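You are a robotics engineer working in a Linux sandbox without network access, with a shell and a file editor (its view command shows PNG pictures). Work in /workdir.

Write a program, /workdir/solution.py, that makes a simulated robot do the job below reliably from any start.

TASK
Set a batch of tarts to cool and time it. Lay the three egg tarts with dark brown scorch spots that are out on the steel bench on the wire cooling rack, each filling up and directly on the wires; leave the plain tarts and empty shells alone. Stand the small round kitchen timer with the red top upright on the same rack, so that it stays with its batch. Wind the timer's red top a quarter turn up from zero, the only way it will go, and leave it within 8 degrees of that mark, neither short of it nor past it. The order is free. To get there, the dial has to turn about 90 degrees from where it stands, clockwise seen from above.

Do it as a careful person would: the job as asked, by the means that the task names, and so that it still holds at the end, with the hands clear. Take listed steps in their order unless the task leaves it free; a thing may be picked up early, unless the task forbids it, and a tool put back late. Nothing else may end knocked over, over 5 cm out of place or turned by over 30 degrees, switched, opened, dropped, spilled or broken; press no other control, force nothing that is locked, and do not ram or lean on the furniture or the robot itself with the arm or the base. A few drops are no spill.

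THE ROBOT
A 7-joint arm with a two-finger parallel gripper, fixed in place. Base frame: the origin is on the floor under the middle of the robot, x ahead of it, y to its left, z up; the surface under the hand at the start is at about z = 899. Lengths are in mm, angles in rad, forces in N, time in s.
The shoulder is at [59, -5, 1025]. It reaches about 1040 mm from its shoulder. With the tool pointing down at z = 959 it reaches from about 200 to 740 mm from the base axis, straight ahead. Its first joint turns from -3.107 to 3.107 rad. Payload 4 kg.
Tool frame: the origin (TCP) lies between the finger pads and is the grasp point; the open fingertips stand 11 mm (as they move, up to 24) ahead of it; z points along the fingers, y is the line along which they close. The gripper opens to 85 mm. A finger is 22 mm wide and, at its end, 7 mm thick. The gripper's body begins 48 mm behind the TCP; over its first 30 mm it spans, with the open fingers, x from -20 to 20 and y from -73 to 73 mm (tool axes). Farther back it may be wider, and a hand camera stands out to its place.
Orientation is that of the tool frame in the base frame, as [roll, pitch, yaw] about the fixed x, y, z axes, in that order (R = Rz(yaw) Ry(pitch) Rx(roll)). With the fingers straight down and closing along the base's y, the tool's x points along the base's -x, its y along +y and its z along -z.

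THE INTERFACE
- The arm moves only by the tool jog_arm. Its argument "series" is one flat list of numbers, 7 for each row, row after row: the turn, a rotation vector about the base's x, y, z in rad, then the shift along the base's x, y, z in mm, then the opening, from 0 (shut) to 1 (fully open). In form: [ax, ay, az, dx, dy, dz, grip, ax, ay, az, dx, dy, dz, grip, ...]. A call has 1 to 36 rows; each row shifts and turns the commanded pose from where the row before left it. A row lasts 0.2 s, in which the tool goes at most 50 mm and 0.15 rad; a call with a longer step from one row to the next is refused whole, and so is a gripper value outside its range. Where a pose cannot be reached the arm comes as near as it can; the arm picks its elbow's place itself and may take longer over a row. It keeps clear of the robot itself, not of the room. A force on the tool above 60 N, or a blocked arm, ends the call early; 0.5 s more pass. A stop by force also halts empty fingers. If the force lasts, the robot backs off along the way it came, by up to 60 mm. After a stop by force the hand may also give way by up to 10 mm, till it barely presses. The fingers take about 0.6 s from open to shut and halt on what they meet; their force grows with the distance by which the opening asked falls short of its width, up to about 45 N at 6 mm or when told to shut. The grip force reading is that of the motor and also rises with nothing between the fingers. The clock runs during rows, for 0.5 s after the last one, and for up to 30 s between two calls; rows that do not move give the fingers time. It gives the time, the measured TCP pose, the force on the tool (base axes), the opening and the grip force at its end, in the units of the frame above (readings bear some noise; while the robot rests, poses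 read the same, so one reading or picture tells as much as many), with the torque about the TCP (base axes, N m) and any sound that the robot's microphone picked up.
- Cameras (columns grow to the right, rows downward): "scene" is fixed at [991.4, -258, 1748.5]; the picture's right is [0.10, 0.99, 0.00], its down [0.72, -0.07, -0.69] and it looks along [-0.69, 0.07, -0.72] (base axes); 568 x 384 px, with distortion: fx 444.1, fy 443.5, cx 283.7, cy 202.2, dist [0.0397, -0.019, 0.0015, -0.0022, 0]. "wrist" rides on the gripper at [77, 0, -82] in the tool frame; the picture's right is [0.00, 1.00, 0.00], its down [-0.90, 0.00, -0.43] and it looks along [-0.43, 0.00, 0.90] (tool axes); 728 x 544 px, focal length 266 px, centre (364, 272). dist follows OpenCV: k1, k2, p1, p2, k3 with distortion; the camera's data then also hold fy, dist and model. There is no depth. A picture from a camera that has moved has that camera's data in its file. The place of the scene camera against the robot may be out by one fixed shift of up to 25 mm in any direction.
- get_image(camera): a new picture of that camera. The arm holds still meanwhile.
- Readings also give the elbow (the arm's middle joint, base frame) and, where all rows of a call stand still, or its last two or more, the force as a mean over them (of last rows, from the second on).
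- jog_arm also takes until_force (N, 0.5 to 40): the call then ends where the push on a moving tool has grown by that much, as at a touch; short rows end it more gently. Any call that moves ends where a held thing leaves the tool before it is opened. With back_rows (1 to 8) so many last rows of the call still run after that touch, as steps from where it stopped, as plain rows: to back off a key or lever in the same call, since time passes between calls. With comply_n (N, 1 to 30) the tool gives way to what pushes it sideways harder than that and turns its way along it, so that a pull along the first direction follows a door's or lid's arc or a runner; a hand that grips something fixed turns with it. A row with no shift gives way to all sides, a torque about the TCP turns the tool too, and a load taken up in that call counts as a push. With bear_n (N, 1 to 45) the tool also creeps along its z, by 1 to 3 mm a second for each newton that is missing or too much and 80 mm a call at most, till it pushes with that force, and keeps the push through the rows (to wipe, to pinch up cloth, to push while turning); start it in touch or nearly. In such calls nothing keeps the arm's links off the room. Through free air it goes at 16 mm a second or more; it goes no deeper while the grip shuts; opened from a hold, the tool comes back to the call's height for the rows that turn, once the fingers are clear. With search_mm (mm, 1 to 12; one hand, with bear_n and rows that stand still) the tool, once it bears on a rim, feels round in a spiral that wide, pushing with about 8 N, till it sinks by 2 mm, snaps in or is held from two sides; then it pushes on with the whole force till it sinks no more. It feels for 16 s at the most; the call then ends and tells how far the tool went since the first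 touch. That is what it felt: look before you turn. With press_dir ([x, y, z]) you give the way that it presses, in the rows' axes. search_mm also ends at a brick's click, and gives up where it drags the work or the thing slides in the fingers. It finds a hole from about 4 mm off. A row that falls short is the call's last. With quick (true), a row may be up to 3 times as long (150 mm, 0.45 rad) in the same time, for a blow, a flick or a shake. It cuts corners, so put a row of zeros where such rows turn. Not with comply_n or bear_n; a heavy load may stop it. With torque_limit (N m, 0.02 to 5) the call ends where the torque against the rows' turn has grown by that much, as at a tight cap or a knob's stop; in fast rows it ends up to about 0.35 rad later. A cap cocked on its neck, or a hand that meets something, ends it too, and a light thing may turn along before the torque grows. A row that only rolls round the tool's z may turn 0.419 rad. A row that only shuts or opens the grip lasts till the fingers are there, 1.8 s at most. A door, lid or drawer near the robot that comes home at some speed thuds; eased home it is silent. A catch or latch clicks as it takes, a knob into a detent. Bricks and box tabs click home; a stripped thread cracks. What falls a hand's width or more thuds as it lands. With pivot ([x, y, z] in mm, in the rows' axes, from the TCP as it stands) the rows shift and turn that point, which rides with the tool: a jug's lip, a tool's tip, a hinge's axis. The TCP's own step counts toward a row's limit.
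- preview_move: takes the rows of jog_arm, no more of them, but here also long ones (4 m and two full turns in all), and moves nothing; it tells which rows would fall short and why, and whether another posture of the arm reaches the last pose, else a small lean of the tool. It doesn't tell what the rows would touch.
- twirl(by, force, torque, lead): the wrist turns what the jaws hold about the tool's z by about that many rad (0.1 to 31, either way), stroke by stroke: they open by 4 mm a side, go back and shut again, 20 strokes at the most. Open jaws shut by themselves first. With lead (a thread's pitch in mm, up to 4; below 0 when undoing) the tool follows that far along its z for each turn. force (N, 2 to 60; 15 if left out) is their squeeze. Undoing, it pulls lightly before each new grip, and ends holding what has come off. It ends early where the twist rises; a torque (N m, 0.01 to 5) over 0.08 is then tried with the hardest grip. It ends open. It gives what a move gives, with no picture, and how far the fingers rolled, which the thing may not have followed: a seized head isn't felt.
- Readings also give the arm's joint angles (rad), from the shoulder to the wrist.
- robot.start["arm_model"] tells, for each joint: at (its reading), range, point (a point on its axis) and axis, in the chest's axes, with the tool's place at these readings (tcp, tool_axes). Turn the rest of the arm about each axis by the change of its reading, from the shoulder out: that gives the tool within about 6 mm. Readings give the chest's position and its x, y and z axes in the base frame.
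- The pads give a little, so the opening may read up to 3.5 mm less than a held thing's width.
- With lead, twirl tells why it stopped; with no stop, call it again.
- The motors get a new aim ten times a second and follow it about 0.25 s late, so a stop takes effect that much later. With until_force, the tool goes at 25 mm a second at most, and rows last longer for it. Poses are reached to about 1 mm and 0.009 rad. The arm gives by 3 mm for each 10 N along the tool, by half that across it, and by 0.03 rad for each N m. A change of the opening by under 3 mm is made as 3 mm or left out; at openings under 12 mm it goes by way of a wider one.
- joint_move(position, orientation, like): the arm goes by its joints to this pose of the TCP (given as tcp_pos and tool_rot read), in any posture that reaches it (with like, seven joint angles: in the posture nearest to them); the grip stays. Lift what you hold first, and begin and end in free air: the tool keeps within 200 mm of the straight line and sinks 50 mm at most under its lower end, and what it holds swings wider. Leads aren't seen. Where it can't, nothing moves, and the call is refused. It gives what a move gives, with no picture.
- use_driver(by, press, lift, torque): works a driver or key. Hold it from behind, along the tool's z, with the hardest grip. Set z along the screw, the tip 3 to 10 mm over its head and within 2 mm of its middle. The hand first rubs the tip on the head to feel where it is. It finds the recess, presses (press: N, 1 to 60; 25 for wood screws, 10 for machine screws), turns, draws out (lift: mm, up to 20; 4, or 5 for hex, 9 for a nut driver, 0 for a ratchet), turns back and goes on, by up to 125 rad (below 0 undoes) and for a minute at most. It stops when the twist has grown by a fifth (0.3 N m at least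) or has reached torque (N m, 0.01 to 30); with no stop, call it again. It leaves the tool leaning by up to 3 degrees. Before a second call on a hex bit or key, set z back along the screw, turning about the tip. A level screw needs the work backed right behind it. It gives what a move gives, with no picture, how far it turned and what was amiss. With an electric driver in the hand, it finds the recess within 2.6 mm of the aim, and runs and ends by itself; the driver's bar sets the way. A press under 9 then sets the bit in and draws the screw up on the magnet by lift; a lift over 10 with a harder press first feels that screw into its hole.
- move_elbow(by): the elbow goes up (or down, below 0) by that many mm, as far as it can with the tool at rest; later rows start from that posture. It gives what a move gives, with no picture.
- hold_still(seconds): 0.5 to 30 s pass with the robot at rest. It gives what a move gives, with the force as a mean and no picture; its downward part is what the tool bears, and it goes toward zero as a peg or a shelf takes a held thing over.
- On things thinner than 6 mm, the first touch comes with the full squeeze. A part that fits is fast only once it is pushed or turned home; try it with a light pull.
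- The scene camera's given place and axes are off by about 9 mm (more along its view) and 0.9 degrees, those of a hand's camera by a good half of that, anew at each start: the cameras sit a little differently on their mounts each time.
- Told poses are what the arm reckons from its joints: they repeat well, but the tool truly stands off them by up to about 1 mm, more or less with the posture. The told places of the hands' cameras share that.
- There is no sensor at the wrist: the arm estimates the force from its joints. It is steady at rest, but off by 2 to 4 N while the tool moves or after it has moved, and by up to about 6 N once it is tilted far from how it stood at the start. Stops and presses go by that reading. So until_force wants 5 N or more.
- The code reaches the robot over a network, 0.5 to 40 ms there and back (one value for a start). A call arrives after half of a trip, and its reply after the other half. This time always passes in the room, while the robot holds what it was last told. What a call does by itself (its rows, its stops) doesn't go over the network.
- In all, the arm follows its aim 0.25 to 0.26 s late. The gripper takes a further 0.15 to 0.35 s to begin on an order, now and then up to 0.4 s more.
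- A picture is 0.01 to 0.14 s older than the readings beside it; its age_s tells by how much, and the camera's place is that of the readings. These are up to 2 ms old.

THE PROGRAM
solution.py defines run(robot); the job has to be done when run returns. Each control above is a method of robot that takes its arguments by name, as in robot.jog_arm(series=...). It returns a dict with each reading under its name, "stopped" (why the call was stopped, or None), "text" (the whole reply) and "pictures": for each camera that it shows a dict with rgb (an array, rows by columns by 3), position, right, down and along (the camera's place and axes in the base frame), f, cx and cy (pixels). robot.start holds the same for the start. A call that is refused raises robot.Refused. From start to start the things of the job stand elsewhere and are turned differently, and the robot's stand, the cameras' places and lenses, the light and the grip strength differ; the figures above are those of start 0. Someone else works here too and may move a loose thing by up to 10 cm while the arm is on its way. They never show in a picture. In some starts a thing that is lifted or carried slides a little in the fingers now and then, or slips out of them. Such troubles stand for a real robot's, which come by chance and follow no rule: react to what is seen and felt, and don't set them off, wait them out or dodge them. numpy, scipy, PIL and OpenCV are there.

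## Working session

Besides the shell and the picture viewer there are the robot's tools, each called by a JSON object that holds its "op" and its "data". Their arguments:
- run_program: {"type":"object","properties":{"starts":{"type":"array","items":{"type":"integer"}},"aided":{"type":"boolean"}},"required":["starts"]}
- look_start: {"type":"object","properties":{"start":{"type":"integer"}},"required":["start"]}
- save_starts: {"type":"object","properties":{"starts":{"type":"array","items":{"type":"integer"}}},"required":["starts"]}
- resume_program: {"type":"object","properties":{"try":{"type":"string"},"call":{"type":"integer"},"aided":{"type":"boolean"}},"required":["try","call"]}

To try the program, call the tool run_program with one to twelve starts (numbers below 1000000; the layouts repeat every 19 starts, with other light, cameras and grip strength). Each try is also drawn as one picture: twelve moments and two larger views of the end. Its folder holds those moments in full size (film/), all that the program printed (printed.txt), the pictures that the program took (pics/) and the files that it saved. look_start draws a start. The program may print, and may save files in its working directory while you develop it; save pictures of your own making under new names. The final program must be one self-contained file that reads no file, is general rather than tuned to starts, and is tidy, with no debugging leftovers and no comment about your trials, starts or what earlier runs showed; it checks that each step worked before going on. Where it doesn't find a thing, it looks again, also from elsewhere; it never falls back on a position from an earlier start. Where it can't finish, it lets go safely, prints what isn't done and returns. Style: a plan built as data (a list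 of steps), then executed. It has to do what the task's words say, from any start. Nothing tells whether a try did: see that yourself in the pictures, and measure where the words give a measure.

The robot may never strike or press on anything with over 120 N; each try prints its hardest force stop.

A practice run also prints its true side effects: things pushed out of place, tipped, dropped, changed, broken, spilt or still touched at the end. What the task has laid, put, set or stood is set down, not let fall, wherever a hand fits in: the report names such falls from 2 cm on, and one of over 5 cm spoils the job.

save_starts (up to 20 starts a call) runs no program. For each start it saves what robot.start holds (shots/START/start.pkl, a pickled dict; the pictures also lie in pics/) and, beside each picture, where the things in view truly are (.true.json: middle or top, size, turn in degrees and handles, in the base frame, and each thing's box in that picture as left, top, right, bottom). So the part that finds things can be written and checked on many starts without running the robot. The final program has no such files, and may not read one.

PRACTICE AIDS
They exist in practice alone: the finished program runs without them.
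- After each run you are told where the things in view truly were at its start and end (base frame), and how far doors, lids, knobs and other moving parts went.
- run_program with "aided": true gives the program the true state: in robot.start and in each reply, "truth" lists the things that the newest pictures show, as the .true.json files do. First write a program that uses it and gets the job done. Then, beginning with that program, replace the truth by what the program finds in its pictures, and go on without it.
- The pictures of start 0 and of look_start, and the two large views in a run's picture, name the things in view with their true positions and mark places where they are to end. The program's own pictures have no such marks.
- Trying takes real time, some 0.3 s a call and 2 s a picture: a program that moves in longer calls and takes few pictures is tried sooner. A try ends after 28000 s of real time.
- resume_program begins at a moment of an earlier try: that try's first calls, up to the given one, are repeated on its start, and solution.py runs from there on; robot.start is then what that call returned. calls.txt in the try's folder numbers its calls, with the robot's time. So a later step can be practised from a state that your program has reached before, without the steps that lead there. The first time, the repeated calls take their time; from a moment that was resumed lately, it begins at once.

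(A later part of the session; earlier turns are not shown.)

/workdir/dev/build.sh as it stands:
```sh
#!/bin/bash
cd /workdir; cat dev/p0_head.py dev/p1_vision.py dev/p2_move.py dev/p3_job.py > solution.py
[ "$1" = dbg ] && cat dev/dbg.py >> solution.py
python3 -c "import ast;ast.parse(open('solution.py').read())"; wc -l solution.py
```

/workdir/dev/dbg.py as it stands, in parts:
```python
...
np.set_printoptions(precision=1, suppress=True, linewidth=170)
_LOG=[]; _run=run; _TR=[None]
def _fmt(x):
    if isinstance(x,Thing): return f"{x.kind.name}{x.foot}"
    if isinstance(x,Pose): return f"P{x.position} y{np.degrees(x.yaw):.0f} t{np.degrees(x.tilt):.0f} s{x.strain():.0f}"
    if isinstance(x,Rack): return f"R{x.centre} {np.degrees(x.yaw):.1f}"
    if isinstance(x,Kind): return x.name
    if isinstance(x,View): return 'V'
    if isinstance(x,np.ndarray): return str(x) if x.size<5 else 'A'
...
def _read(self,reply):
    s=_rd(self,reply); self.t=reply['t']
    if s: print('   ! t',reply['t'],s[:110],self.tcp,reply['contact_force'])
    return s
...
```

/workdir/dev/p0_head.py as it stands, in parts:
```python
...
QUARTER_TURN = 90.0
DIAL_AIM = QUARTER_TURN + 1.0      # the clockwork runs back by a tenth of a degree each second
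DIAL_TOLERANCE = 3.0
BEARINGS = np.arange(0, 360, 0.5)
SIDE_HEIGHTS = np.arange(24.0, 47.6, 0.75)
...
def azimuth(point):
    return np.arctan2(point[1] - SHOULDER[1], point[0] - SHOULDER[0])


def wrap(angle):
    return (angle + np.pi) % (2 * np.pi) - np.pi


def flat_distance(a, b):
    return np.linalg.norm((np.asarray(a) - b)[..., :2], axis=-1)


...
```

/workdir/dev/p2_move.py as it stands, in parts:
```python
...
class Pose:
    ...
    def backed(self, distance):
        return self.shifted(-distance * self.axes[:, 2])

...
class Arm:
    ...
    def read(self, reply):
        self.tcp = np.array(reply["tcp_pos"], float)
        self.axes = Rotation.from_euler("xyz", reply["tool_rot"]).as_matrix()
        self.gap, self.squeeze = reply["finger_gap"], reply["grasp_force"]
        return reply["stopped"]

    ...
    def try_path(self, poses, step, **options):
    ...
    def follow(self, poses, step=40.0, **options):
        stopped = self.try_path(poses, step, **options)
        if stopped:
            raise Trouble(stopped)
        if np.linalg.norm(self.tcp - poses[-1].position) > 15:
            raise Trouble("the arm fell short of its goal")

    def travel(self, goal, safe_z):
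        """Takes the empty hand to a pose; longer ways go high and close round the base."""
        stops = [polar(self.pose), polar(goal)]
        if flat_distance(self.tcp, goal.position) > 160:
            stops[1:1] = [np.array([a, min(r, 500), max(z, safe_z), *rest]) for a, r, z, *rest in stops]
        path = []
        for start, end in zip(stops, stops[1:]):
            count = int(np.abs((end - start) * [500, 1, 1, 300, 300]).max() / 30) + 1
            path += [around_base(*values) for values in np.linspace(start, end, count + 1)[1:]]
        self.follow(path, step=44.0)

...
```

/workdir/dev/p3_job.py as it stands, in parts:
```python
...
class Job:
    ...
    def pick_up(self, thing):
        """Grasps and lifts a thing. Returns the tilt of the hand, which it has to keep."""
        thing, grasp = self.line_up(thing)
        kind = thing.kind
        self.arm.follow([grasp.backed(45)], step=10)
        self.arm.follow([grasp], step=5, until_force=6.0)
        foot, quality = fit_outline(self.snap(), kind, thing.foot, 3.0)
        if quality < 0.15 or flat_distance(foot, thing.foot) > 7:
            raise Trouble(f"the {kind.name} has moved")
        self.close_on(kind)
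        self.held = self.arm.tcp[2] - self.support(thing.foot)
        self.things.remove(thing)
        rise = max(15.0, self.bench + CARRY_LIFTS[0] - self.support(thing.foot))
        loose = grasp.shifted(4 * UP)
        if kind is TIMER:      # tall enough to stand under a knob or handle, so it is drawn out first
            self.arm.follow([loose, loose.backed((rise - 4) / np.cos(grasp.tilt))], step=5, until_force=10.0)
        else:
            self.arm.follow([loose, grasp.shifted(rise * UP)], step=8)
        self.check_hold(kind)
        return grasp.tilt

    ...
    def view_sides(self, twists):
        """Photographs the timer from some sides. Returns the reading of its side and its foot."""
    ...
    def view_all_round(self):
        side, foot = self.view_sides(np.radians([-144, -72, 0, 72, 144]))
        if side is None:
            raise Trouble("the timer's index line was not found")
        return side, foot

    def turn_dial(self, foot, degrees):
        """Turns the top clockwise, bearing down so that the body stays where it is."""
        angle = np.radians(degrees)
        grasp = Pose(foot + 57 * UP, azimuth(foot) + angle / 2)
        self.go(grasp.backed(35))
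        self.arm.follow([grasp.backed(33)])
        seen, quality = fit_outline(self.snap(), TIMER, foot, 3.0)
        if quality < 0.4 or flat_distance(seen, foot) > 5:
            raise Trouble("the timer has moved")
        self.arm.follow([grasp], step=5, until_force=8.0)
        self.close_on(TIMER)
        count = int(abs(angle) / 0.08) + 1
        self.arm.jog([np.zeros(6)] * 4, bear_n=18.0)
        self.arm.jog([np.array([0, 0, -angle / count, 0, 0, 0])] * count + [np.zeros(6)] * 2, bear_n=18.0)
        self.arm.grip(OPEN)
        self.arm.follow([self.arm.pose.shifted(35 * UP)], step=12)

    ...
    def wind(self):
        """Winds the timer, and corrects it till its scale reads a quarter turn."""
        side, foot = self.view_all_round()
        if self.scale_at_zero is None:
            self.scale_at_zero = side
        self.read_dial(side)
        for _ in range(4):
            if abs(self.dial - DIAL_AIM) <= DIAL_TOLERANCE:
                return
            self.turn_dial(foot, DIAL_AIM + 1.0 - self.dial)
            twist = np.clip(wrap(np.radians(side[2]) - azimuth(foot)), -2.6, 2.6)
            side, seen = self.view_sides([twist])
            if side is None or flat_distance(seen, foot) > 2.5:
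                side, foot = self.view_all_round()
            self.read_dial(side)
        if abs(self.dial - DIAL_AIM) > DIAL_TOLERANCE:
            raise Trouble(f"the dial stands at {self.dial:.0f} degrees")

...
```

```bash
cd /workdir && cat dev/p1_vision.py; tail -40 runs/005_start26/printed.txt; ls runs/005_start26
```

```text
# ---------------------------------------------------------------------------------------------
# Seeing
# ---------------------------------------------------------------------------------------------

class View:
    """A wrist picture with the pose of the camera and of the hand."""

    def __init__(self, picture, tcp, axes, gap, mount_shift):
        self.rgb = picture["rgb"].astype(np.float32)
        self.grey = self.rgb.mean(axis=2)
        self.f, self.centre = picture["f"], np.array([picture["cx"], picture["cy"]]) - 0.5
        self.axes = np.column_stack([picture["right"], picture["down"], picture["along"]])
        self.told_origin = np.asarray(picture["position"], float)
        self.tcp, self.tool, self.gap = tcp, axes, gap
        self.set_mount(mount_shift)

    def set_mount(self, shift):
        """Applies the camera's offset from its told place and works out what the hand hides."""
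        self.origin = self.told_origin + self.axes @ shift
        free = np.ones(self.grey.shape, np.uint8)
        for box in hand_boxes(self.gap):
            corners = self.project(box_points(box) @ self.tool.T + self.tcp)
            cv2.fillConvexPoly(free, cv2.convexHull(corners.round().astype(np.int32)), 0)
        self.free = cv2.erode(free, np.ones((5, 5), np.uint8), borderValue=0).astype(np.float32)
        self.colour = self._balanced()

    def _balanced(self):
        """The picture with its colour cast taken out, judged by the greyish pixels."""
        top, low = self.rgb.max(axis=2), self.rgb.min(axis=2)
        greyish = (self.free > 0) & (low > 0.65 * top) & (low > 50) & (top < 245)
        if greyish.sum() < 1000:
            return self.rgb
        cast = np.median(self.rgb[greyish] / self.grey[greyish][:, None], axis=0)
        fade = np.clip((255 - low) / 25, 0, 1)[..., None]      # burnt-out pixels have no cast
        return self.rgb / (1 + (cast - 1) * fade)

    def project(self, points):
        local = (points - self.origin) @ self.axes
        return self.centre + self.f * local[..., :2] / np.maximum(local[..., 2:], 1.0)

    def at(self, image, points):
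        """Values of an image of this view at points of the room."""
        return sample(image, self.project(points))


def sample(image, pixels):
    grid = pixels.astype(np.float32).reshape(-1, pixels.shape[-2], 2)
    values = cv2.remap(image, grid, None, cv2.INTER_LINEAR, borderValue=0)
    return values.reshape(pixels.shape[:-1] + image.shape[2:])


def level_grid(centre, half, step, z):
    """A square of level points; the first index runs along x, the second along y."""
    ticks = np.arange(-half, half + step / 2, step)
    x, y = np.meshgrid(centre[0] + ticks, centre[1] + ticks, indexing="ij")
    return np.stack([x, y, np.full_like(x, z)], axis=-1)


def calibrate_mount(views):
    """Finds the camera's shift (camera axes) that lays the pad outline on the open fingers."""
    view = views[0]
    points, outward = [], []
    for (start, end, out), side in itertools.product(PAD_EDGES, (-1, 1)):
        points.append(np.linspace(start, end, 8) * [1, side, 1])
        outward.append(np.tile(out, (8, 1)) * [1, side, 1])
    origin = np.mean([v.tool.T @ (v.told_origin - v.tcp) for v in views], axis=0)
    axes = np.mean([v.tool.T @ v.axes for v in views], axis=0)
    points, outward = (np.vstack(points) - origin) @ axes, np.vstack(outward) @ axes
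    mean = np.mean([v.grey for v in views], axis=0)
    mean = (mean / np.median(mean)).astype(np.float32)

    def contrast(shifts, image, width):
        def pixels(local):
            return view.centre + view.f * local[..., :2] / local[..., 2:]
        local = points - shifts[:, None]
        inner, outer = (sample(image, pixels(local + s * width * outward)) for s in (-1, 1))
        return np.sqrt(np.maximum(outer - inner, 0) + 0.02).mean(axis=1)

    shifts = box_points(((-18, -18, -36), (18, 18, 36)), (25, 25, 37))
    soft = cv2.GaussianBlur(mean, (0, 0), 1.5)
    shift = shifts[np.argmax(contrast(shifts, soft, 1.2))]
    sharp = cv2.GaussianBlur(mean, (0, 0), 0.7)
    for reach in (3.0, 1.0, 0.3):
        shifts = shift + box_points(((-reach,) * 3, (reach,) * 3), (13, 13, 13))
        shift = shifts[np.argmax(contrast(shifts, sharp, 0.4))]
    return shift


def colour_mask(view, kind):
    """Pixels with the golden colour of a tart, or the red of the timer's top."""
    r, g, b = cv2.split(cv2.GaussianBlur(view.colour, (0, 0), 0.8))
    saturation = (r - np.minimum(g, b)) / (r + 10)
    hue = (g - b) / np.maximum(r - b, 1)
    if kind is TIMER:
        return ((saturation > 0.25) & (hue < 0.33) & (r - g > 25)).astype(np.float32)
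    return ((r - b > 0.33 * (r + 10)) & (hue > 0.3) & (hue < 1.15)).astype(np.float32)


def round_patches(view, kind, floor):
    """Rough feet of the round patches in a picture that have the colour and size of a kind."""
    step = 3.0
    grid = level_grid(view.origin, 660, step, floor + kind.face)
    mask, free = view.at(colour_mask(view, kind) * view.free, grid), view.at(view.free, grid)
    radius = np.linalg.norm(level_grid((0, 0), 60, step, 0), axis=-1) / kind.radius

    def share(image, zone):
        return cv2.filter2D(image, -1, (zone / zone.sum()).astype(np.float32))

    disc, ring = radius < 0.85, (radius > 1.15) & (radius < 1.45)
    score = share(mask, disc) - share(mask, ring) / np.maximum(share(free, ring), 0.3)
    score[share(free, radius < 1.0) < 0.85] = 0
    score = cv2.GaussianBlur(score, (0, 0), 1.5)
    peaks = (score > 0.5) & (score == ndimage.maximum_filter(score, 17))
    return [point - kind.face * UP for point in grid[peaks]]


def fit_outline(view, kind, foot, height_doubt):
    """Fits a thing's shape to its outline. Returns its foot and the share of outline that fits."""
    r, g, b = cv2.split(view.colour)
    chroma = cv2.GaussianBlur(r - (g if kind is TIMER else b), (0, 0), 0.7)
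    turn = np.linspace(0, 2 * np.pi, 120, endpoint=False)
    circle = np.stack([np.cos(turn), np.sin(turn), 0 * turn], axis=1)
    shape = np.vstack([radius * circle + height * UP for radius, height in kind.rings])
    normals = circle[::2, :2]
    expected, foot = foot[2], np.array(foot, float)
    for window in (10.0, 6.0, 4.0, 3.0):
        rim = shape[np.argmax(view.project(shape + foot) @ normals.T, axis=0)] + foot
        pixels = view.project(rim)
        scale = view.f / ((rim - view.origin) @ view.axes[:, 2]).mean()
        offsets = np.linspace(-1, 1, 41) * max(window * scale, 2.5)
        line = pixels[:, None] + offsets[:, None] * normals[:, None]
        drop = sample(chroma, line - 0.7 * normals[:, None]) - sample(chroma, line + 0.7 * normals[:, None])
        edge = offsets[np.argmax(drop * np.hanning(61)[10:-10], axis=1)] / scale
        seen = (sample(view.free, line).min(axis=1) > 0.5) & (drop.max(axis=1) > 5)
        if seen.sum() < 12:
            return foot, 0.0
        slopes = np.stack([((view.project(rim + d) - pixels) * normals).sum(axis=1) for d in np.eye(3)], 1) / scale
        change = np.zeros(3)
        for _ in range(6):
            weight = seen / (1 + ((edge - slopes @ change) / (0.25 * window)) ** 2)
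            pull = np.array([1e-3, 1e-3, 4.0 / height_doubt ** 2])
            change = np.linalg.solve(slopes.T * weight @ slopes + np.diag(pull),
                                     slopes.T @ (weight * edge) + pull * (expected - foot[2]) * UP)
        foot += change
    return foot, float(np.mean(seen & (np.abs(edge - slopes @ change) < 2.0)))


def scorched_share(view, foot):
    """The share of a tart's top that is far darker and browner than the rest of it."""
    grid = level_grid(foot, 30, 1.0, foot[2] + TART.face)
    inside = (flat_distance(grid, foot) < 29) & (view.at(view.free, grid) > 0.5)
    if inside.sum() < 500:
        return 0.0
    r, g, b = view.at(view.colour, grid)[inside].T
    return float(np.mean((g < 0.55 * np.median(g)) & (g / (r + 1) < 0.8 * np.median(g / (r + 1)))))


@dataclass
class Rack:
    """Middle of the rack's top, and the direction across it that leads away from the robot."""
    centre: np.ndarray
    yaw: float

    def point(self, along, across):
        return self.centre + along * heading(self.yaw + np.pi / 2) + across * heading(self.yaw)

    def margin(self, points):
        """How far points lie inside the rack's frame."""
        axes = np.column_stack([heading(self.yaw + np.pi / 2), heading(self.yaw)])
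        return (RACK_HALF - np.abs((points - self.centre) @ axes)).min(axis=-1)


def sharp_cells(view, grid):
    """The cells of a level grid that a picture shows, and shows finely enough to tell wires."""
    rays = grid - view.origin
    cell_per_pixel = np.abs(rays @ view.axes[:, 2]) ** 1.5 / np.sqrt(np.abs(rays[..., 2])) / view.f
    return (view.at(view.free, grid) > 0.99) & (cell_per_pixel < 2.3)


def wire_evidence(views, grid):
    """Per cell of a 2 mm grid: above 0 where there is fine texture, below 0 where it is smooth."""
    total, count = np.zeros(grid.shape[:2], np.float32), np.zeros(grid.shape[:2], np.float32)
    for view in views:
        grey = view.at(cv2.GaussianBlur(view.grey, (0, 0), 0.6), grid)
        local = cv2.GaussianBlur(grey, (0, 0), 1.8)
        detail = cv2.GaussianBlur(np.abs(grey - local) / (local + 30), (0, 0), 1.8)
        coloured = view.at(colour_mask(view, TART) + colour_mask(view, TIMER), grid) > 0.2
        seen = ndimage.minimum_filter(sharp_cells(view, grid) & ~coloured, 7) & (local < 250)
        total += seen * np.clip(np.log((detail + 1e-4) / 0.016), -1, 1)
        count += seen
    return total / np.maximum(count, 1)


def find_rack(views, around, half, known=None):
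    """The rack's pose where a frame of its size holds the most wire texture, or None.

    A pose that is known already is kept unless the pictures clearly speak against it."""
    grid = level_grid(around, half, 2.0, around[2])
    evidence = wire_evidence(views, grid)
    coarse = cv2.blur(evidence, (3, 3))[::3, ::3]
    middle = (len(coarse) - 1) / 2

    def worth(rack):
        return float((evidence * np.clip(rack.margin(grid) / 2 + 0.5, 0, 1)).sum()) / RACK_HALF.prod()

    best, found = -np.inf, None
    for yaw in np.radians(np.arange(0, 180, 2.0)):
        turn = np.array([[np.cos(yaw), -np.sin(yaw)], [np.sin(yaw), np.cos(yaw)]])
        turned = ndimage.affine_transform(coarse, turn, middle - turn @ [middle, middle], order=1)
        score = ndimage.uniform_filter(turned, (RACK_HALF[::-1] / 3).round().astype(int), mode="constant")
        cell = np.unravel_index(np.argmax(score), score.shape)
        if score[cell] > best:
            offset = 6.0 * turn @ (np.array(cell) - middle)
            best, found = score[cell], Rack(around + np.append(offset, 0), yaw)
    found.yaw += np.pi * (np.cos(found.yaw - azimuth(found.centre)) < 0)

    def nudged(x):
        return Rack(found.centre + [x[0], x[1], 0], wrap(found.yaw + x[2] / 200))

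    start = np.vstack([np.zeros(3), 5 * np.eye(3)])
    found = nudged(optimize.minimize(lambda x: -worth(nudged(x)), start[0], method="Nelder-Mead",
                                     options={"initial_simplex": start, "xatol": 0.5, "maxfev": 80}).x)
    if known is not None and worth(found) < worth(known) + 0.04:
        return known
    return found if worth(found) > 0.15 else None


def bench_direction(views, rack):
    """The direction from the bench's front to its back, from the straight edges in view."""
    grid = level_grid(rack.centre, 700, 2.5, rack.centre[2])
    votes = np.zeros(90)
    for view in views:
        grey = cv2.GaussianBlur(view.at(view.grey, grid), (0, 0), 1.5)
        gx, gy = np.gradient(grey)
        use = ndimage.minimum_filter(sharp_cells(view, grid), 11) & (rack.margin(grid) < -15)
        use &= (flat_distance(grid, SHOULDER) > 300) & (np.hypot(gx, gy) > 2.5)
        votes += np.bincount(np.degrees(np.arctan2(gy, gx)[use]).round().astype(int) % 90, minlength=90)
    angle = np.radians(np.argmax(ndimage.gaussian_filter1d(votes, 1.5, mode="wrap")))
    return rack.yaw + wrap(4 * (angle - rack.yaw)) / 4


def clutter_points(view, around, floor):
    """Places near a point where something coloured lies: tongs, a board, a brush, food."""
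    grid = level_grid(around, 120, 4.0, floor + 18)
    mask = (colour_mask(view, TART) + colour_mask(view, TIMER)) * view.free
    return grid[view.at(mask, grid) > 0.5]


def unwrap_side(view, foot):
    """The timer's side as a strip (height by bearing), and how squarely each bearing is seen."""
    bearing, height = np.meshgrid(np.radians(BEARINGS), SIDE_HEIGHTS)
    points = foot + np.stack([30.8 * np.cos(bearing), 30.8 * np.sin(bearing), height], axis=-1)
    facing = np.cos(bearing[0] - np.arctan2(*(view.origin - foot)[1::-1]))
    weight = np.maximum(facing - 0.62, 0) * (view.at(view.free, points).min(axis=0) > 0.5)
    return view.at(view.colour, points), weight


def read_side(views, feet):
    """The pattern of the timer's scale and its weights, by bearing from the red index line.

    Also gives the bearing of that line in degrees. None if the line is not in the pictures."""
    pattern, redness, weights = 0.0, 0.0, 1e-6
    for view, foot in zip(views, feet):
        strip, weight = unwrap_side(view, foot)
        band = strip[SIDE_HEIGHTS > 35].mean(axis=2)
        shade = ndimage.gaussian_filter1d(band, 14, axis=1, mode="wrap")
        pattern = pattern + weight ** 2 * np.clip((band - shade) / (shade + 10), -0.5, 0.2)
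        r, g, b = strip[SIDE_HEIGHTS < 31].mean(axis=0).T
        red = (r - g - 0.5 * np.abs(g - b)) / (r + g + 30)
        redness = redness + weight ** 2 * (red - ndimage.median_filter(red, 61, mode="wrap"))
        weights = weights + weight ** 2
    redness = ndimage.gaussian_filter1d(redness / weights * (weights > 0.002), 3, mode="wrap")
    index = int(np.argmax(redness))
    if redness[index] < 0.04:
        return None
    return np.roll(pattern / weights, -index, axis=1), np.roll(np.sqrt(weights), -index), BEARINGS[index]


def dial_turn(before, after):
    """Degrees by which the scale has gone clockwise past the index line, and how well it matches."""
    turns, matches = np.arange(-20, 360), []
    for turn in turns:
        pattern, weight = np.roll(before[0], -turn, axis=1), np.roll(before[1], -turn) * after[1]
        power = np.sqrt((weight * pattern ** 2).sum() * (weight * after[0] ** 2).sum())
        matches.append((weight * pattern * after[0]).sum() / (power + 1e-9))
    return turns[np.argmax(matches)] * BEARINGS[1], max(matches)

   . fit timer [-0.1 -0.   0.1] q1.00
   . fit timer [-0.1 -0.1  0.1] q1.00
   . fit timer [ 0.1 -0.1  0.1] q1.00
   . fit timer [-0.1 -0.   0. ] q1.00
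   . fit timer [-0.   0.2  0.1] q1.00
   . read_side  -> (A, A, 80.50) 
   . dial_turn  -> (81.50, 0.86) 
   . fit timer [-0.6  0.1 -0.4] q1.00
   . grip (50.00) -> None gap 61.1 sq 36.0 at [ 428.4 -411.   971.9]
   . grip (85.00) -> None gap 85.1 sq 0.1 at [ 429.5 -412.8  971.7]
   . turn_dial ([ 428.3 -410.   914.2], 10.50) -> None bench 895.9
   . fit timer [0.  0.1 0.1] q1.00
   . read_side  -> (A, A, 77.50) 
   . dial_turn  -> (87.00, 0.85) 
   . fit timer [ 0.3 -1.9 -0.5] q1.00
   . grip (50.00) -> None gap 62.1 sq 35.6 at [ 427.  -409.5  971.6]
   . grip (85.00) -> None gap 85.1 sq 0.1 at [ 428.6 -410.9  971. ]
   . turn_dial ([ 428.3 -410.   914.2], 5.00) -> None bench 895.9
   . fit timer [0.  0.1 0.1] q1.00
   . read_side  -> (A, A, 74.50) 
   . fit timer [-0.   0.   0.1] q1.00
   . fit timer [-0.  -0.1  0.1] q1.00
   . fit timer [ 0.  -0.1  0. ] q1.00
   . fit timer [0. 0. 0.] q1.00
   . fit timer [0. 0. 0.] q1.00
   . read_side  -> (A, A, 74.50) 
   . dial_turn  -> (84.50, 0.85) 
   . fit timer [-0.5 -0.3 -0.6] q1.00
   . grip (50.00) -> None gap 62.1 sq 35.8 at [ 431.  -413.6  971.6]
   . grip (85.00) -> None gap 84.8 sq 0.0 at [ 432.4 -415.2  970.8]
   . turn_dial ([ 431.1 -413.3  914.3], 7.50) -> None bench 895.9
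   . fit timer [0.  0.1 0.1] q1.00
   . read_side  -> (A, A, 72.50) 
   . dial_turn  -> (88.00, 0.85) 
wind the timer: done
   . find_rack  -> R[ 375.8 -363.9  913.9] -39.3 
   . inspect_rack () -> None (tart[ 343.8 -490.1  913.2], tart[ 494.6 -309.   913.4], timer[ 432.4 -414.7  914.1], tart[ 260.7 -443.4  913.9])
check the rack with the hand clear: done
Done; the dial reads 88 degrees.
   . cpu 20 s, pictures 99
calls.txt
film
film.png
pics
printed.txt
solution.py
views.pkl
```

View /workdir/runs/005_start26/film.png

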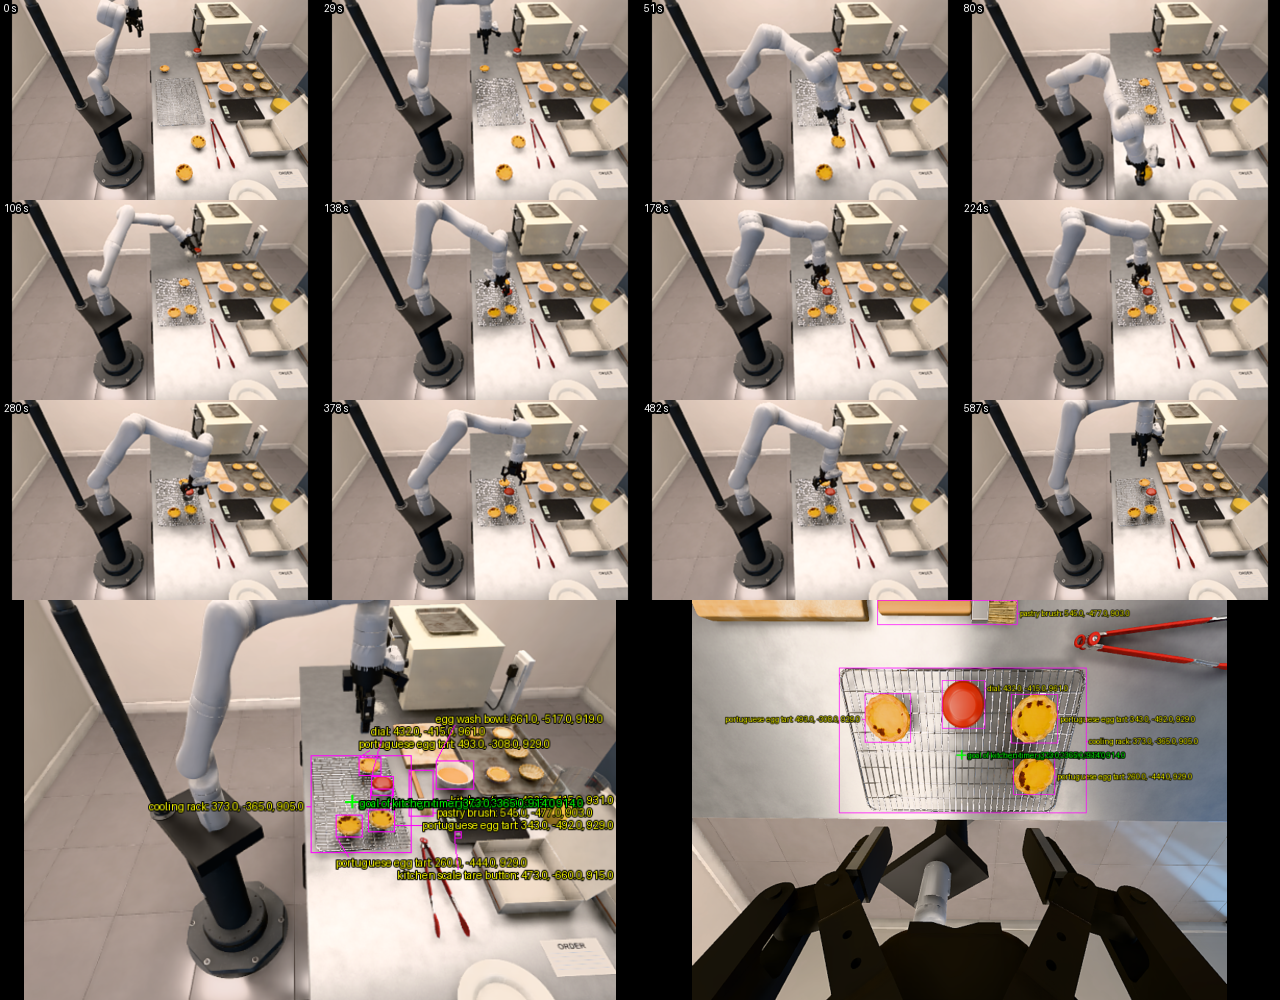

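```bash
cd /workdir && python3 - <<'E'
import re
p='dev/p0_head.py'; s=open(p).read()
s=s.replace('''DIAL_AIM = QUARTER_TURN + 1.0      # the clockwork runs back by a tenth of a degree each second
DIAL_TOLERANCE = 3.0
''','''DIAL_AIM = QUARTER_TURN + 1.5      # the clockwork runs back by a tenth of a degree each second
DIAL_TOLERANCE = 4.0
DIAL_PLAY, DIAL_SLIP = 3.5, 0.03   # what a stroke loses to the pads and to the body: fixed, and per degree
''')
open(p,'w').write(s)
p='dev/p3_job.py'; s=open(p).read()
s=s.replace('''            if abs(self.dial - DIAL_AIM) <= DIAL_TOLERANCE:
                return
            self.turn_dial(foot, DIAL_AIM + 1.0 - self.dial)
            twist = np.clip(wrap(np.radians(side[2]) - azimuth(foot)), -2.6, 2.6)
            side, seen = self.view_sides([twist])
            if side is None or flat_distance(seen, foot) > 2.5:
                side, foot = self.view_all_round()
''','''            miss = DIAL_AIM - self.dial
            if abs(miss) <= DIAL_TOLERANCE:
                return
            self.turn_dial(foot, miss * (1 + DIAL_SLIP) + np.sign(miss) * DIAL_PLAY)
            twist = np.clip(wrap(np.radians(side[2]) - azimuth(foot)), -2.6, 2.6)
            side, foot = self.view_sides([twist])
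            if side is None:
                side, foot = self.view_all_round()
''')
s=s.replace("self.arm.follow([grasp], step=5, until_force=6.0)","self.arm.feel([grasp], 6.0)")
s=s.replace("self.arm.follow([loose, loose.backed((rise - 4) / np.cos(grasp.tilt))], step=5, until_force=10.0)","self.arm.feel([loose, loose.backed((rise - 4) / np.cos(grasp.tilt))], 10.0)")
s=s.replace("self.arm.follow([grasp], step=5, until_force=8.0)","self.arm.feel([grasp], 8.0)")
open(p,'w').write(s)
p='dev/p2_move.py'; s=open(p).read()
s=s.replace('''    def travel(self, goal, safe_z):''','''    def feel(self, poses, force):
        """Follows poses slowly and gives up at a touch. The force is a rough estimate: one stop proves none."""
        if self.try_path(poses, 5.0, until_force=force):
            self.follow(poses[-1:], 4.0, until_force=force)

    def travel(self, goal, safe_z):''')
open(p,'w').write(s)
p='dev/dbg.py'; s=open(p).read()
s=s.replace("_LOG=[]; _run=run; _TR=[None]","""_LOG=[]; _run=run; _TR=[None]
import builtins as _bi
_DF=[None]; _T=[0.0]
def print(*a):
    if _DF[0] is None: _DF[0]=open('dbg.txt','w')
    _bi.print('%6.1f'%_T[0],*a,file=_DF[0]); _DF[0].flush()
    if not str(a[0]).startswith('   ') and not str(a[0]).endswith(': done'): _bi.print(*a)""")
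s=s.replace("self.t=reply['t']","self.t=_T[0]=reply['t']")
open(p,'w').write(s)
E
dev/build.sh dbg
```

```text
1044 solution.py
```

{"op": "run_program", "data": {"starts": [38,39,40,41,42,43]}}

```text
start 38: the program ran to its end; ended at 184 s after 110 calls; force stops 0; side effects: none; picture: runs/006_start38/film.png
truly, at the start (base frame, mm): portuguese egg tart middle [16.0, -590.0, 914.0], turned -137.0 degrees; cooling rack top [338.0, -349.0, 917.0], turned -131.0 degrees; portuguese egg tart middle [194.0, -639.0, 914.0], turned -14.0 degrees; portuguese egg tart middle [650.0, 78.0, 914.0], turned -155.0 degrees; kitchen timer middle [615.0, -98.0, 916.0], turned -155.0 degrees; dial middle [615.0, -98.0, 946.0], turned to 0.0 degrees (shut 0.0, open 355.0); cooling rack middle [338.0, -349.0, 908.0], turned -131.0 degrees
truly, at the end (base frame, mm): portuguese egg tart middle [341.0, -272.0, 932.0], turned -139.0 degrees; cooling rack top [338.0, -349.0, 917.0], turned -131.0 degrees; portuguese egg tart middle [300.0, -474.0, 932.0], turned -36.0 degrees; portuguese egg tart middle [457.0, -295.0, 932.0], turned -151.0 degrees; kitchen timer middle [377.0, -384.0, 934.0], turned -170.0 degrees; dial middle [377.0, -384.0, 964.0], turned to 91.7 degrees (shut 0.0, open 355.0); cooling rack middle [338.0, -349.0, 908.0], turned -131.0 degrees; pastry brush middle [507.0, -466.0, 906.0], turned -131.0 degrees; kitchen scale tare button middle [429.0, -646.0, 918.0], slid to -0.0 (shut 0.0, open 2.0); egg wash bowl middle [622.0, -509.0, 922.0], turned -131.0 degrees
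truly, parts that move: dial turns from 0 (shut) to 355 (open) degrees: 0 at the start, 0 to 93.5 on the way, 91.7 at the end; mini oven timer dial turns from 0 (shut) to 270 (open) degrees: 0 at the start, 0 to 0 on the way, 0 at the end; kitchen scale tare button slides from 0 (shut) to 2 (open) mm: -0 at the start, -0 to -0 on the way, -0 at the end; stationery drawer slides from 0 (shut) to 350 (open) mm: 0 at the start, 0 to 0 on the way, 0 at the end; four-tart box lid turns from 0 (shut) to 115 (open) degrees: 91.5 at the start, 91.5 to 91.5 on the way, 91.5 at the end
put a tart on the rack: stopped in row 23: the held thing left the tool; the commanded pose is now the measured one
Done; the dial reads 92 degrees.

start 39: the program ran to its end; ended at 197 s after 120 calls; force stops 0; side effects: none; picture: runs/006_start39/film.png
truly, at the start (base frame, mm): portuguese egg tart middle [412.0, -519.0, 911.0], turned 147.0 degrees; cooling rack top [454.0, 79.0, 914.0], turned 104.0 degrees; portuguese egg tart middle [400.0, -314.0, 911.0], turned -21.0 degrees; portuguese egg tart middle [409.0, 458.0, 911.0], turned 147.0 degrees; kitchen timer middle [582.0, 523.0, 913.0], turned 2.0 degrees; dial middle [582.0, 523.0, 944.0], turned to 0.0 degrees (shut 0.0, open 355.0); cooling rack middle [454.0, 79.0, 905.0], turned 104.0 degrees; pastry brush middle [663.0, 18.0, 903.0], turned -89.0 degrees; kitchen scale tare button middle [725.0, -168.0, 915.0], slid to -0.0 (shut 0.0, open 2.0); tongs middle [643.0, -321.0, 911.0], turned -89.0 degrees
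truly, at the end (base frame, mm): portuguese egg tart middle [426.0, 9.0, 929.0], turned 148.0 degrees; cooling rack top [454.0, 79.0, 914.0], turned 104.0 degrees; portuguese egg tart middle [536.0, -20.0, 929.0], turned -25.0 degrees; portuguese egg tart middle [480.0, 209.0, 929.0], turned 173.0 degrees; kitchen timer middle [507.0, 93.0, 931.0], turned -32.0 degrees; dial middle [507.0, 93.0, 962.0], turned to 95.7 degrees (shut 0.0, open 355.0); cooling rack middle [454.0, 79.0, 905.0], turned 104.0 degrees; pastry brush middle [663.0, 18.0, 903.0], turned -89.0 degrees; fork-crimped curry puff middle [734.0, 259.0, 928.0], turned -89.0 degrees; egg wash bowl middle [777.0, 63.0, 919.0], turned -89.0 degrees; floured pastry board middle [734.0, 257.0, 907.0], turned -89.0 degrees
truly, parts that move: dial turns from 0 (shut) to 355 (open) degrees: 0 at the start, 0 to 97.1 on the way, 95.7 at the end; kitchen scale tare button slides from 0 (shut) to 2 (open) mm: -0 at the start, -0 to -0 on the way, -0 at the end; mini oven timer dial turns from 0 (shut) to 270 (open) degrees: 0 at the start, 0 to 0 on the way, 0 at the end; pastry tool drawer slides from 0 (shut) to 350 (open) mm: 0 at the start, 0 to 0 on the way, 0 at the end; mini oven door turns from 0 (shut) to 88 (open) degrees: -0 at the start, -0 to -0 on the way, -0 at the end
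put a tart on the rack: stopped in row 5: the held thing left the tool; the commanded pose is now the measured one
Done; the dial reads 96 degrees.

start 40: the program ran to its end; ended at 886 s after 454 calls; force stops 0; side effects: none; picture: runs/006_start40/film.png
truly, at the start (base frame, mm): portuguese egg tart middle [32.0, -584.0, 921.0], turned 81.0 degrees; cooling rack top [316.0, -412.0, 924.0], turned -133.0 degrees; portuguese egg tart middle [1.0, -720.0, 921.0], turned -128.0 degrees; portuguese egg tart middle [595.0, -294.0, 921.0], turned 112.0 degrees; kitchen timer middle [756.0, -91.0, 923.0], turned 6.0 degrees; dial middle [756.0, -91.0, 953.0], turned to 0.0 degrees (shut 0.0, open 355.0); cooling rack middle [316.0, -412.0, 915.0], turned -133.0 degrees
truly, at the end (base frame, mm): portuguese egg tart middle [441.0, -362.0, 939.0], turned 80.0 degrees; cooling rack top [318.0, -411.0, 924.0], turned -133.0 degrees; portuguese egg tart middle [-2.0, -746.0, 932.0], turned 178.0 degrees; portuguese egg tart middle [525.0, -412.0, 929.0], turned 81.0 degrees; kitchen timer middle [756.0, -91.0, 923.0], turned 6.0 degrees; dial middle [756.0, -91.0, 953.0], turned to 0.0 degrees (shut 0.0, open 355.0); cooling rack middle [318.0, -411.0, 915.0], turned -133.0 degrees; pastry brush middle [481.0, -536.0, 913.0], turned -133.0 degrees; kitchen scale tare button middle [395.0, -713.0, 925.0], slid to -0.0 (shut 0.0, open 2.0); egg wash bowl middle [594.0, -584.0, 929.0], turned -133.0 degrees
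truly, parts that move: dial turns from 0 (shut) to 355 (open) degrees: 0 at the start, 0 to 0 on the way, 0 at the end; mini oven temperature dial turns from 0 (shut) to 270 (open) degrees: 0 at the start, 0 to 0 on the way, 0 at the end; mini oven timer dial turns from 0 (shut) to 270 (open) degrees: 0 at the start, 0 to 0 on the way, 0 at the end; pastry tool drawer slides from 0 (shut) to 350 (open) mm: 0 at the start, 0 to 0 on the way, 0 at the end; kitchen scale tare button slides from 0 (shut) to 2 (open) mm: -0 at the start, -0 to -0 on the way, -0 at the end
tart on the rack: stopped in row 6: the held thing left the tool; the commanded pose is now the measured one
put a tart on the rack: the arm fell short of its goal
put a tart on the rack: the arm fell short of its goal
put a tart on the rack: the arm fell short of its goal
put a tart on the rack: the arm fell short of its goal
put a tart on the rack: the arm fell short of its goal
put a tart on the rack: the arm fell short of its goal
put a timer on the rack: the arm fell short of its goal
put a timer on the rack: the arm fell short of its goal
put a timer on the rack: the arm fell short of its goal
put a timer on the rack: the arm fell short of its goal
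wind the timer: the timer is not on the rack
wind the timer: the timer is not on the rack
wind the timer: the timer is not on the rack
put a tart on the rack: the tart cannot be made out
put a tart on the rack: the arm fell short of its goal
put a tart on the rack: the arm fell short of its goal
put a tart on the rack: the arm fell short of its goal
put a timer on the rack: the arm fell short of its goal
put a timer on the rack: the arm fell short of its goal
put a timer on the rack: the arm fell short of its goal
put a timer on the rack: the arm fell short of its goal
put a tart on the rack: the arm fell short of its goal
put a tart on the rack: the arm fell short of its goal
put a tart on the rack: the arm fell short of its goal
put a tart on the rack: the arm fell short of its goal
wind the timer: the timer is not on the rack
wind the timer: the timer is not on the rack
wind the timer: the timer is not on the rack
put a tart on the rack: the tart cannot be made out
put a tart on the rack: the arm fell short of its goal
put a tart on the rack: the arm fell short of its goal
put a tart on the rack: the arm fell short of its goal
put a timer on the rack: the arm fell short of its goal
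put a timer on the rack: the arm fell short of its goal
put a timer on the rack: the arm fell short of its goal
put a timer on the rack: the arm fell short of its goal
put a tart on the rack: the arm fell short of its goal
put a tart on the rack: the arm fell short of its goal
put a tart on the rack: the arm fell short of its goal
put a tart on the rack: the arm fell short of its goal
wind the timer: the timer is not on the rack
wind the timer: the timer is not on the rack
wind the timer: the timer is not on the rack
NOT DONE: 2 tart(s) not on the rack; 1 timer(s) not on the rack; the timer's dial stands at 0 degrees, not 90

start 41: the program ran to its end; ended at 213 s after 136 calls; force stops 0; side effects: none; picture: runs/006_start41/film.png
truly, at the start (base frame, mm): portuguese egg tart middle [111.0, -629.0, 906.0], turned 94.0 degrees; cooling rack top [376.0, -283.0, 909.0], turned 29.0 degrees; portuguese egg tart middle [42.0, -536.0, 906.0], turned 164.0 degrees; portuguese egg tart middle [698.0, -10.0, 906.0], turned 169.0 degrees; kitchen timer middle [658.0, -117.0, 908.0], turned -29.0 degrees; dial middle [658.0, -117.0, 939.0], turned to 0.0 degrees (shut 0.0, open 355.0); cooling rack middle [376.0, -283.0, 900.0], turned 29.0 degrees
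truly, at the end (base frame, mm): portuguese egg tart middle [300.0, -275.0, 924.0], turned 90.0 degrees; cooling rack top [376.0, -283.0, 909.0], turned 29.0 degrees; portuguese egg tart middle [300.0, -387.0, 924.0], turned 156.0 degrees; portuguese egg tart middle [507.0, -272.0, 924.0], turned -163.0 degrees; kitchen timer middle [405.0, -331.0, 926.0], turned -29.0 degrees; dial middle [405.0, -331.0, 957.0], turned to 92.9 degrees (shut 0.0, open 355.0); cooling rack middle [376.0, -283.0, 900.0], turned 29.0 degrees; pastry brush middle [566.0, -463.0, 898.0], turned -134.0 degrees
truly, parts that move: dial turns from 0 (shut) to 355 (open) degrees: 0 at the start, 0 to 97.4 on the way, 92.9 at the end; kitchen scale tare button slides from 0 (shut) to 2 (open) mm: -0 at the start, -0 to -0 on the way, -0 at the end; mini oven timer dial turns from 0 (shut) to 270 (open) degrees: 0 at the start, 0 to 0 on the way, 0 at the end; mini oven door turns from 0 (shut) to 88 (open) degrees: -0 at the start, -0 to -0 on the way, -0 at the end
put a tart on the rack: stopped in row 5: the held thing left the tool; the commanded pose is now the measured one
Done; the dial reads 94 degrees.

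start 42: the program ran to its end; ended at 147 s after 104 calls; force stops 0; side effects: none; picture: runs/006_start42/film.png
truly, at the start (base frame, mm): portuguese egg tart middle [395.0, -588.0, 922.0], turned -134.0 degrees; cooling rack top [465.0, -103.0, 924.0], turned -98.0 degrees; portuguese egg tart middle [449.0, -381.0, 922.0], turned -65.0 degrees; portuguese egg tart middle [443.0, 313.0, 922.0], turned 73.0 degrees; kitchen timer middle [621.0, 201.0, 923.0], turned -24.0 degrees; dial middle [621.0, 201.0, 954.0], turned to 0.0 degrees (shut 0.0, open 355.0); cooling rack middle [465.0, -103.0, 915.0], turned -98.0 degrees; pastry tool drawer middle [543.0, 259.0, 764.0], slid to 0.0 (shut 0.0, open 350.0); fork-crimped curry puff middle [779.0, 133.0, 939.0], turned -93.0 degrees; floured pastry board middle [779.0, 132.0, 917.0], turned -93.0 degrees; pastry brush middle [691.0, -101.0, 913.0], turned -93.0 degrees
truly, at the end (base frame, mm): portuguese egg tart middle [414.0, -163.0, 940.0], turned -140.0 degrees; cooling rack top [465.0, -103.0, 924.0], turned -98.0 degrees; portuguese egg tart middle [503.0, -231.0, 940.0], turned -90.0 degrees; portuguese egg tart middle [536.0, 3.0, 940.0], turned 62.0 degrees; kitchen timer middle [517.0, -113.0, 941.0], turned -36.0 degrees; dial middle [517.0, -113.0, 972.0], turned to 0.0 degrees (shut 0.0, open 355.0); cooling rack middle [465.0, -103.0, 915.0], turned -98.0 degrees; pastry brush middle [691.0, -101.0, 913.0], turned -93.0 degrees; kitchen scale tare button middle [739.0, -292.0, 925.0], slid to -0.0 (shut 0.0, open 2.0); egg wash bowl middle [808.0, -65.0, 929.0], turned -93.0 degrees
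truly, parts that move: dial turns from 0 (shut) to 355 (open) degrees: 0 at the start, 0 to 0 on the way, 0 at the end; pastry tool drawer slides from 0 (shut) to 350 (open) mm: 0 at the start, 0 to 0 on the way, 0 at the end; mini oven timer dial turns from 0 (shut) to 270 (open) degrees: 0 at the start, 0 to 0 on the way, 0 at the end; kitchen scale tare button slides from 0 (shut) to 2 (open) mm: -0 at the start, -0 to -0 on the way, -0 at the end; stationery drawer slides from 0 (shut) to 350 (open) mm: 0 at the start, 0 to 0 on the way, 0 at the end
put a tart on the rack: the arm fell short of its goal
wind the timer: the arm fell short of its goal
wind the timer: the arm fell short of its goal
wind the timer: the arm fell short of its goal
wind the timer: the arm fell short of its goal
wind the timer: the arm fell short of its goal
wind the timer: the arm fell short of its goal
wind the timer: the arm fell short of its goal
wind the timer: the arm fell short of its goal
wind the timer: the arm fell short of its goal
NOT DONE: the timer's dial stands at 0 degrees, not 90

start 43: the program ran to its end; ended at 161 s after 101 calls; force stops 0; side effects: none; picture: runs/006_start43/film.png
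truly, at the start (base frame, mm): portuguese egg tart middle [420.0, -319.0, 911.0], turned -13.0 degrees; cooling rack top [427.0, 28.0, 914.0], turned -108.0 degrees; portuguese egg tart middle [305.0, -410.0, 911.0], turned -73.0 degrees; portuguese egg tart middle [522.0, 412.0, 911.0], turned -146.0 degrees; kitchen timer middle [413.0, 412.0, 913.0], turned 99.0 degrees; dial middle [413.0, 412.0, 944.0], turned to 0.0 degrees (shut 0.0, open 355.0); cooling rack middle [427.0, 28.0, 905.0], turned -108.0 degrees; pastry tool drawer middle [542.0, 307.0, 753.0], slid to 0.0 (shut 0.0, open 350.0); mini oven timer dial middle [758.0, 425.0, 989.0], turned to 0.0 degrees (shut 0.0, open 270.0); fork-crimped curry puff middle [804.0, 201.0, 928.0], turned -97.0 degrees
truly, at the end (base frame, mm): portuguese egg tart middle [445.0, -103.0, 929.0], turned -23.0 degrees; cooling rack top [427.0, 28.0, 914.0], turned -108.0 degrees; portuguese egg tart middle [348.0, -91.0, 929.0], turned -84.0 degrees; portuguese egg tart middle [516.0, 122.0, 929.0], turned -116.0 degrees; kitchen timer middle [481.0, 10.0, 931.0], turned 101.0 degrees; dial middle [481.0, 10.0, 962.0], turned to 91.8 degrees (shut 0.0, open 355.0); cooling rack middle [427.0, 28.0, 905.0], turned -108.0 degrees; pastry brush middle [700.0, -27.0, 903.0], turned -97.0 degrees
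truly, parts that move: dial turns from 0 (shut) to 355 (open) degrees: 0 at the start, 0 to 92.9 on the way, 91.8 at the end; pastry tool drawer slides from 0 (shut) to 350 (open) mm: 0 at the start, 0 to 0 on the way, 0 at the end; mini oven timer dial turns from 0 (shut) to 270 (open) degrees: 0 at the start, 0 to 0 on the way, 0 at the end; kitchen scale tare button slides from 0 (shut) to 2 (open) mm: -0 at the start, -0 to -0 on the way, -0 at the end; stationery drawer slides from 0 (shut) to 350 (open) mm: 0 at the start, 0 to 0 on the way, 0 at the end
Done; the dial reads 92 degrees.
```

```bash
cd /workdir; for s in 38 39 41; do echo == $s; grep -n -B4 -A12 "held thing left" runs/006_start$s/dbg.txt | cut -c1-220 | head -40; done
```

```text
== 38
24-  89.1    . line_up (tart[  17.  -588.6  899. ]) -> (tart[  16.5 -590.3  899.3], P[  16.5 -590.3  923.3] y-41 t0 s0) bench 899.8
25-  92.7    . fit tart [-0.3  0.1  0.1] q0.78
26-  94.3    . grip (65.50) -> None gap 66.0 sq 1.9 at [  16.5 -590.2  924.4]
27-  96.0    . choose_way (tart, 0.00) -> (path31 zmax0, P[ 455.7 -295.1  942.4] y-37 t0 s0) bench 899.8
28: 101.0    ! t 101.0 stopped in row 23: the held thing left the tool; the commanded pose is now the measured one [ 340.8 -272.1  961.9] [-0.3, 2.1, -2.1]
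29: 101.0 put a tart on the rack: stopped in row 23: the held thing left the tool; the commanded pose is now the measured one
30- 103.1    ! t 103.1 stopped in row 6: the force on the tool changed by as much as was asked; the commanded pose now lies on the ro [ 340.9 -272.5  941.3] [-2.7, -0.1, -1.4]
31- 104.4    . grip (85.00) -> None gap 85.1 sq 0.1 at [ 341.3 -272.3  942.1]
32- 107.0    . grip (85.00) -> None gap 85.1 sq 0.0 at [ 341. -272. 1027.]
33- 114.4    . line_up (tart[651.1  78.7 899.9]) -> (tart[649.4  78.6 898.2], P[649.4  78.6 922.5] y-41 t0 s0) bench 899.5
34- 118.0    . fit tart [-0.3 -0.1  1. ] q0.78
35- 119.3    . grip (65.50) -> None gap 66.0 sq 1.5 at [649.5  79.  923. ]
36- 120.5    . grip (62.00) -> None gap 63.4 sq 3.7 at [649.5  79.  923.3]
37- 122.2    . choose_way (tart, 0.00) -> (path21 zmax0, P[ 455.7 -295.1  941.3] y-37 t0 s0) bench 899.5
38- 127.1    . find_rack  -> R[ 336.4 -347.2  917.5] -41.4 
39- 130.6    . grip (85.00) -> None gap 85.1 sq 0.1 at [ 456.2 -294.4  939.5]
40- 134.0    . find_rack  -> R[ 336.4 -347.2  917.5] -41.4 
41- 134.0    . inspect_rack () -> None (tart[ 340.7 -271.5  916.9], timer[ 374.8 -380.8  918. ], tart[ 299.3 -472.1  917.5], tart[ 456.7 -295.3  917.5])
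== 39
4-  20.0    . survey () -> None (tart[409.5 455.9 899. ], timer[580.8 521.8 899. ], tart[ 398.7 -314.7  899. ], tart[ 411.7 -518.4  899. ])
5-  20.0 find the rack, the tarts and the timer: done
6-  38.7    . line_up (tart[409.5 455.9 899. ]) -> (tart[488.7 476.9 894.1], P[488.7 476.9 918.1] y1 t15 s0) bench 894.1
7-  42.4    . fit tart [-0.3  1.   1.4] q0.83
8:  45.0    ! t 45.0 stopped in row 2: the held thing left the tool; the commanded pose is now the measured one [488.6 477.5 917.7] [0.6, 1.3, 0.8]
9-  45.0    . grip (65.50) -> None gap 75.1 sq 0.0 at [488.6 477.5 917.7]
10-  46.1    . grip (62.00) -> None gap 63.7 sq 2.5 at [488.7 477.5 918.7]
11-  47.8    . choose_way (tart, 0.26) -> (path14 zmax0, P[478.7 208.9 936.7] y27 t15 s0) bench 894.1
12-  51.3    . find_rack  -> R[454.6  81.  912.1] 14.3 
13-  55.0    . grip (85.00) -> None gap 85.3 sq 0.0 at [479.1 208.7 934.2]
14-  58.5    . find_rack  -> R[454.6  81.  912.1] 14.3 
15-  58.5    . inspect_rack () -> None (tart[ 398.7 -314.7  899. ], tart[ 411.7 -518.4  899. ], timer[581.4 522.6 897.1], tart[478.8 207.7 912.1])
16-  58.5 put a tart on the rack: done
17-  64.6    . line_up (tart[ 398.7 -314.7  899. ]) -> (tart[ 401.2 -313.5  897.8], P[ 401.2 -313.5  921.8] y1 t0 s0) bench 895.1
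18-  68.5    . fit tart [ 0.1  0.  -0.7] q0.82
19-  69.9    . grip (65.50) -> None gap 67.1 sq 2.7 at [ 400.7 -313.1  923.3]
20:  71.2    ! t 71.2 stopped in row 5: the held thing left the tool; the commanded pose is now the measured one [ 400.8 -313.3  947.6] [1.1, 1.7, -2.9]
21:  71.2 put a tart on the rack: stopped in row 5: the held thing left the tool; the commanded pose is now the measured one
22-  72.6    . grip (85.00) -> None gap 85.3 sq 0.1 at [ 400.8 -313.3  947.7]
23-  77.0    . line_up (tart[ 400.6 -313.3  897.6]) -> (tart[ 400.7 -313.   898. ], P[ 400.7 -313.   922. ] y1 t0 s0) bench 895.9
24-  80.5    . fit tart [ 0.3  0.1 -0.6] q0.80
25-  82.0    . grip (65.50) -> None gap 66.3 sq 3.1 at [ 400.8 -313.4  923.2]
26-  83.7    . choose_way (tart, 0.00) -> (path16 zmax0, P[537.1 -19.7 941.2] y-2 t0 s0) bench 895.9
27-  87.6    . find_rack  -> R[454.6  81.  913.9] 14.3 
28-  91.1    . grip (85.00) -> None gap 84.8 sq 0.1 at [536.7 -20.3 940.1]
29-  94.7    . find_rack  -> R[454.6  81.  913.9] 14.3 
30-  94.7    . inspect_rack () -> None (timer[581.4 522.6 897.1], tart[ 412.5 -519.4  895.4], tart[479.8 208.5 913.9], tart[536.1 -20.1 913.9])
31-  94.7 put a tart on the rack: done
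32- 101.3    . line_up (timer[581.4 522.6 897.1]) -> (timer[581.8 523.1 896.3], P[581.8 523.1 932.3] y1 t45 s0) bench 895.9
33- 104.9    . fit timer [ 0.3  0.  -0.3] q0.83
== 41
14-  50.0 put a timer on the rack: done
15-  56.2    . line_up (tart[  38.  -532.1  893. ]) -> (tart[  41.7 -537.   894.1], P[  41.7 -537.   918.1] y-45 t0 s0) bench 893.4
16-  59.8    . fit tart [-0.1 -0.7 -0.6] q0.80
17-  61.6    . grip (65.50) -> None gap 67.2 sq 2.4 at [  42.  -537.5  918.9]
18:  62.9    ! t 62.9 stopped in row 5: the held thing left the tool; the commanded pose is now the measured one [  41.8 -536.7  942.4] [0.4, -1.6, -1.3]
19:  62.9 put a tart on the rack: stopped in row 5: the held thing left the tool; the commanded pose is now the measured one
20-  64.2    . grip (85.00) -> None gap 85.2 sq 0.0 at [  41.8 -537.   942.2]
21-  75.1    . line_up (tart[697.7 -10.2 892.8]) -> (tart[697.5  -9.4 890.7], P[697.5  -9.4 915.7] y-45 t15 s0) bench 892.7
22-  78.5    . fit tart [ 0.5 -0.2  0.8] q0.85
23-  80.8    . grip (65.50) -> None gap 66.8 sq 1.6 at [697.6  -8.9 916.6]
24-  82.5    . choose_way (tart, 0.26) -> (path16 zmax0, P[ 506.  -272.2  934.6] y-16 t15 s0) bench 892.7
25-  86.4    . find_rack  -> R[ 376.2 -282.3  910.7] -60.6 
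26-  89.8    . grip (85.00) -> None gap 85.2 sq 0.0 at [ 506.5 -272.1  932.7]
27-  93.2    . find_rack  -> R[ 376.2 -282.3  910.7] -60.6 
28-  93.2    . inspect_rack () -> None (tart[  39.6 -537.9  895. ], tart[ 109.4 -629.7  891.6], tart[ 504.2 -272.   910.7], timer[ 401.8 -327.4  910.7])
29-  93.2 put a tart on the rack: done
30-  99.4    . line_up (tart[  39.6 -537.9  895. ]) -> (tart[  39.6 -538.   894.5], P[  39.6 -538.   918.5] y-45 t0 s0) bench 893.0
31- 103.2    . fit tart [ 0.5  0.1 -1.1] q0.80
```

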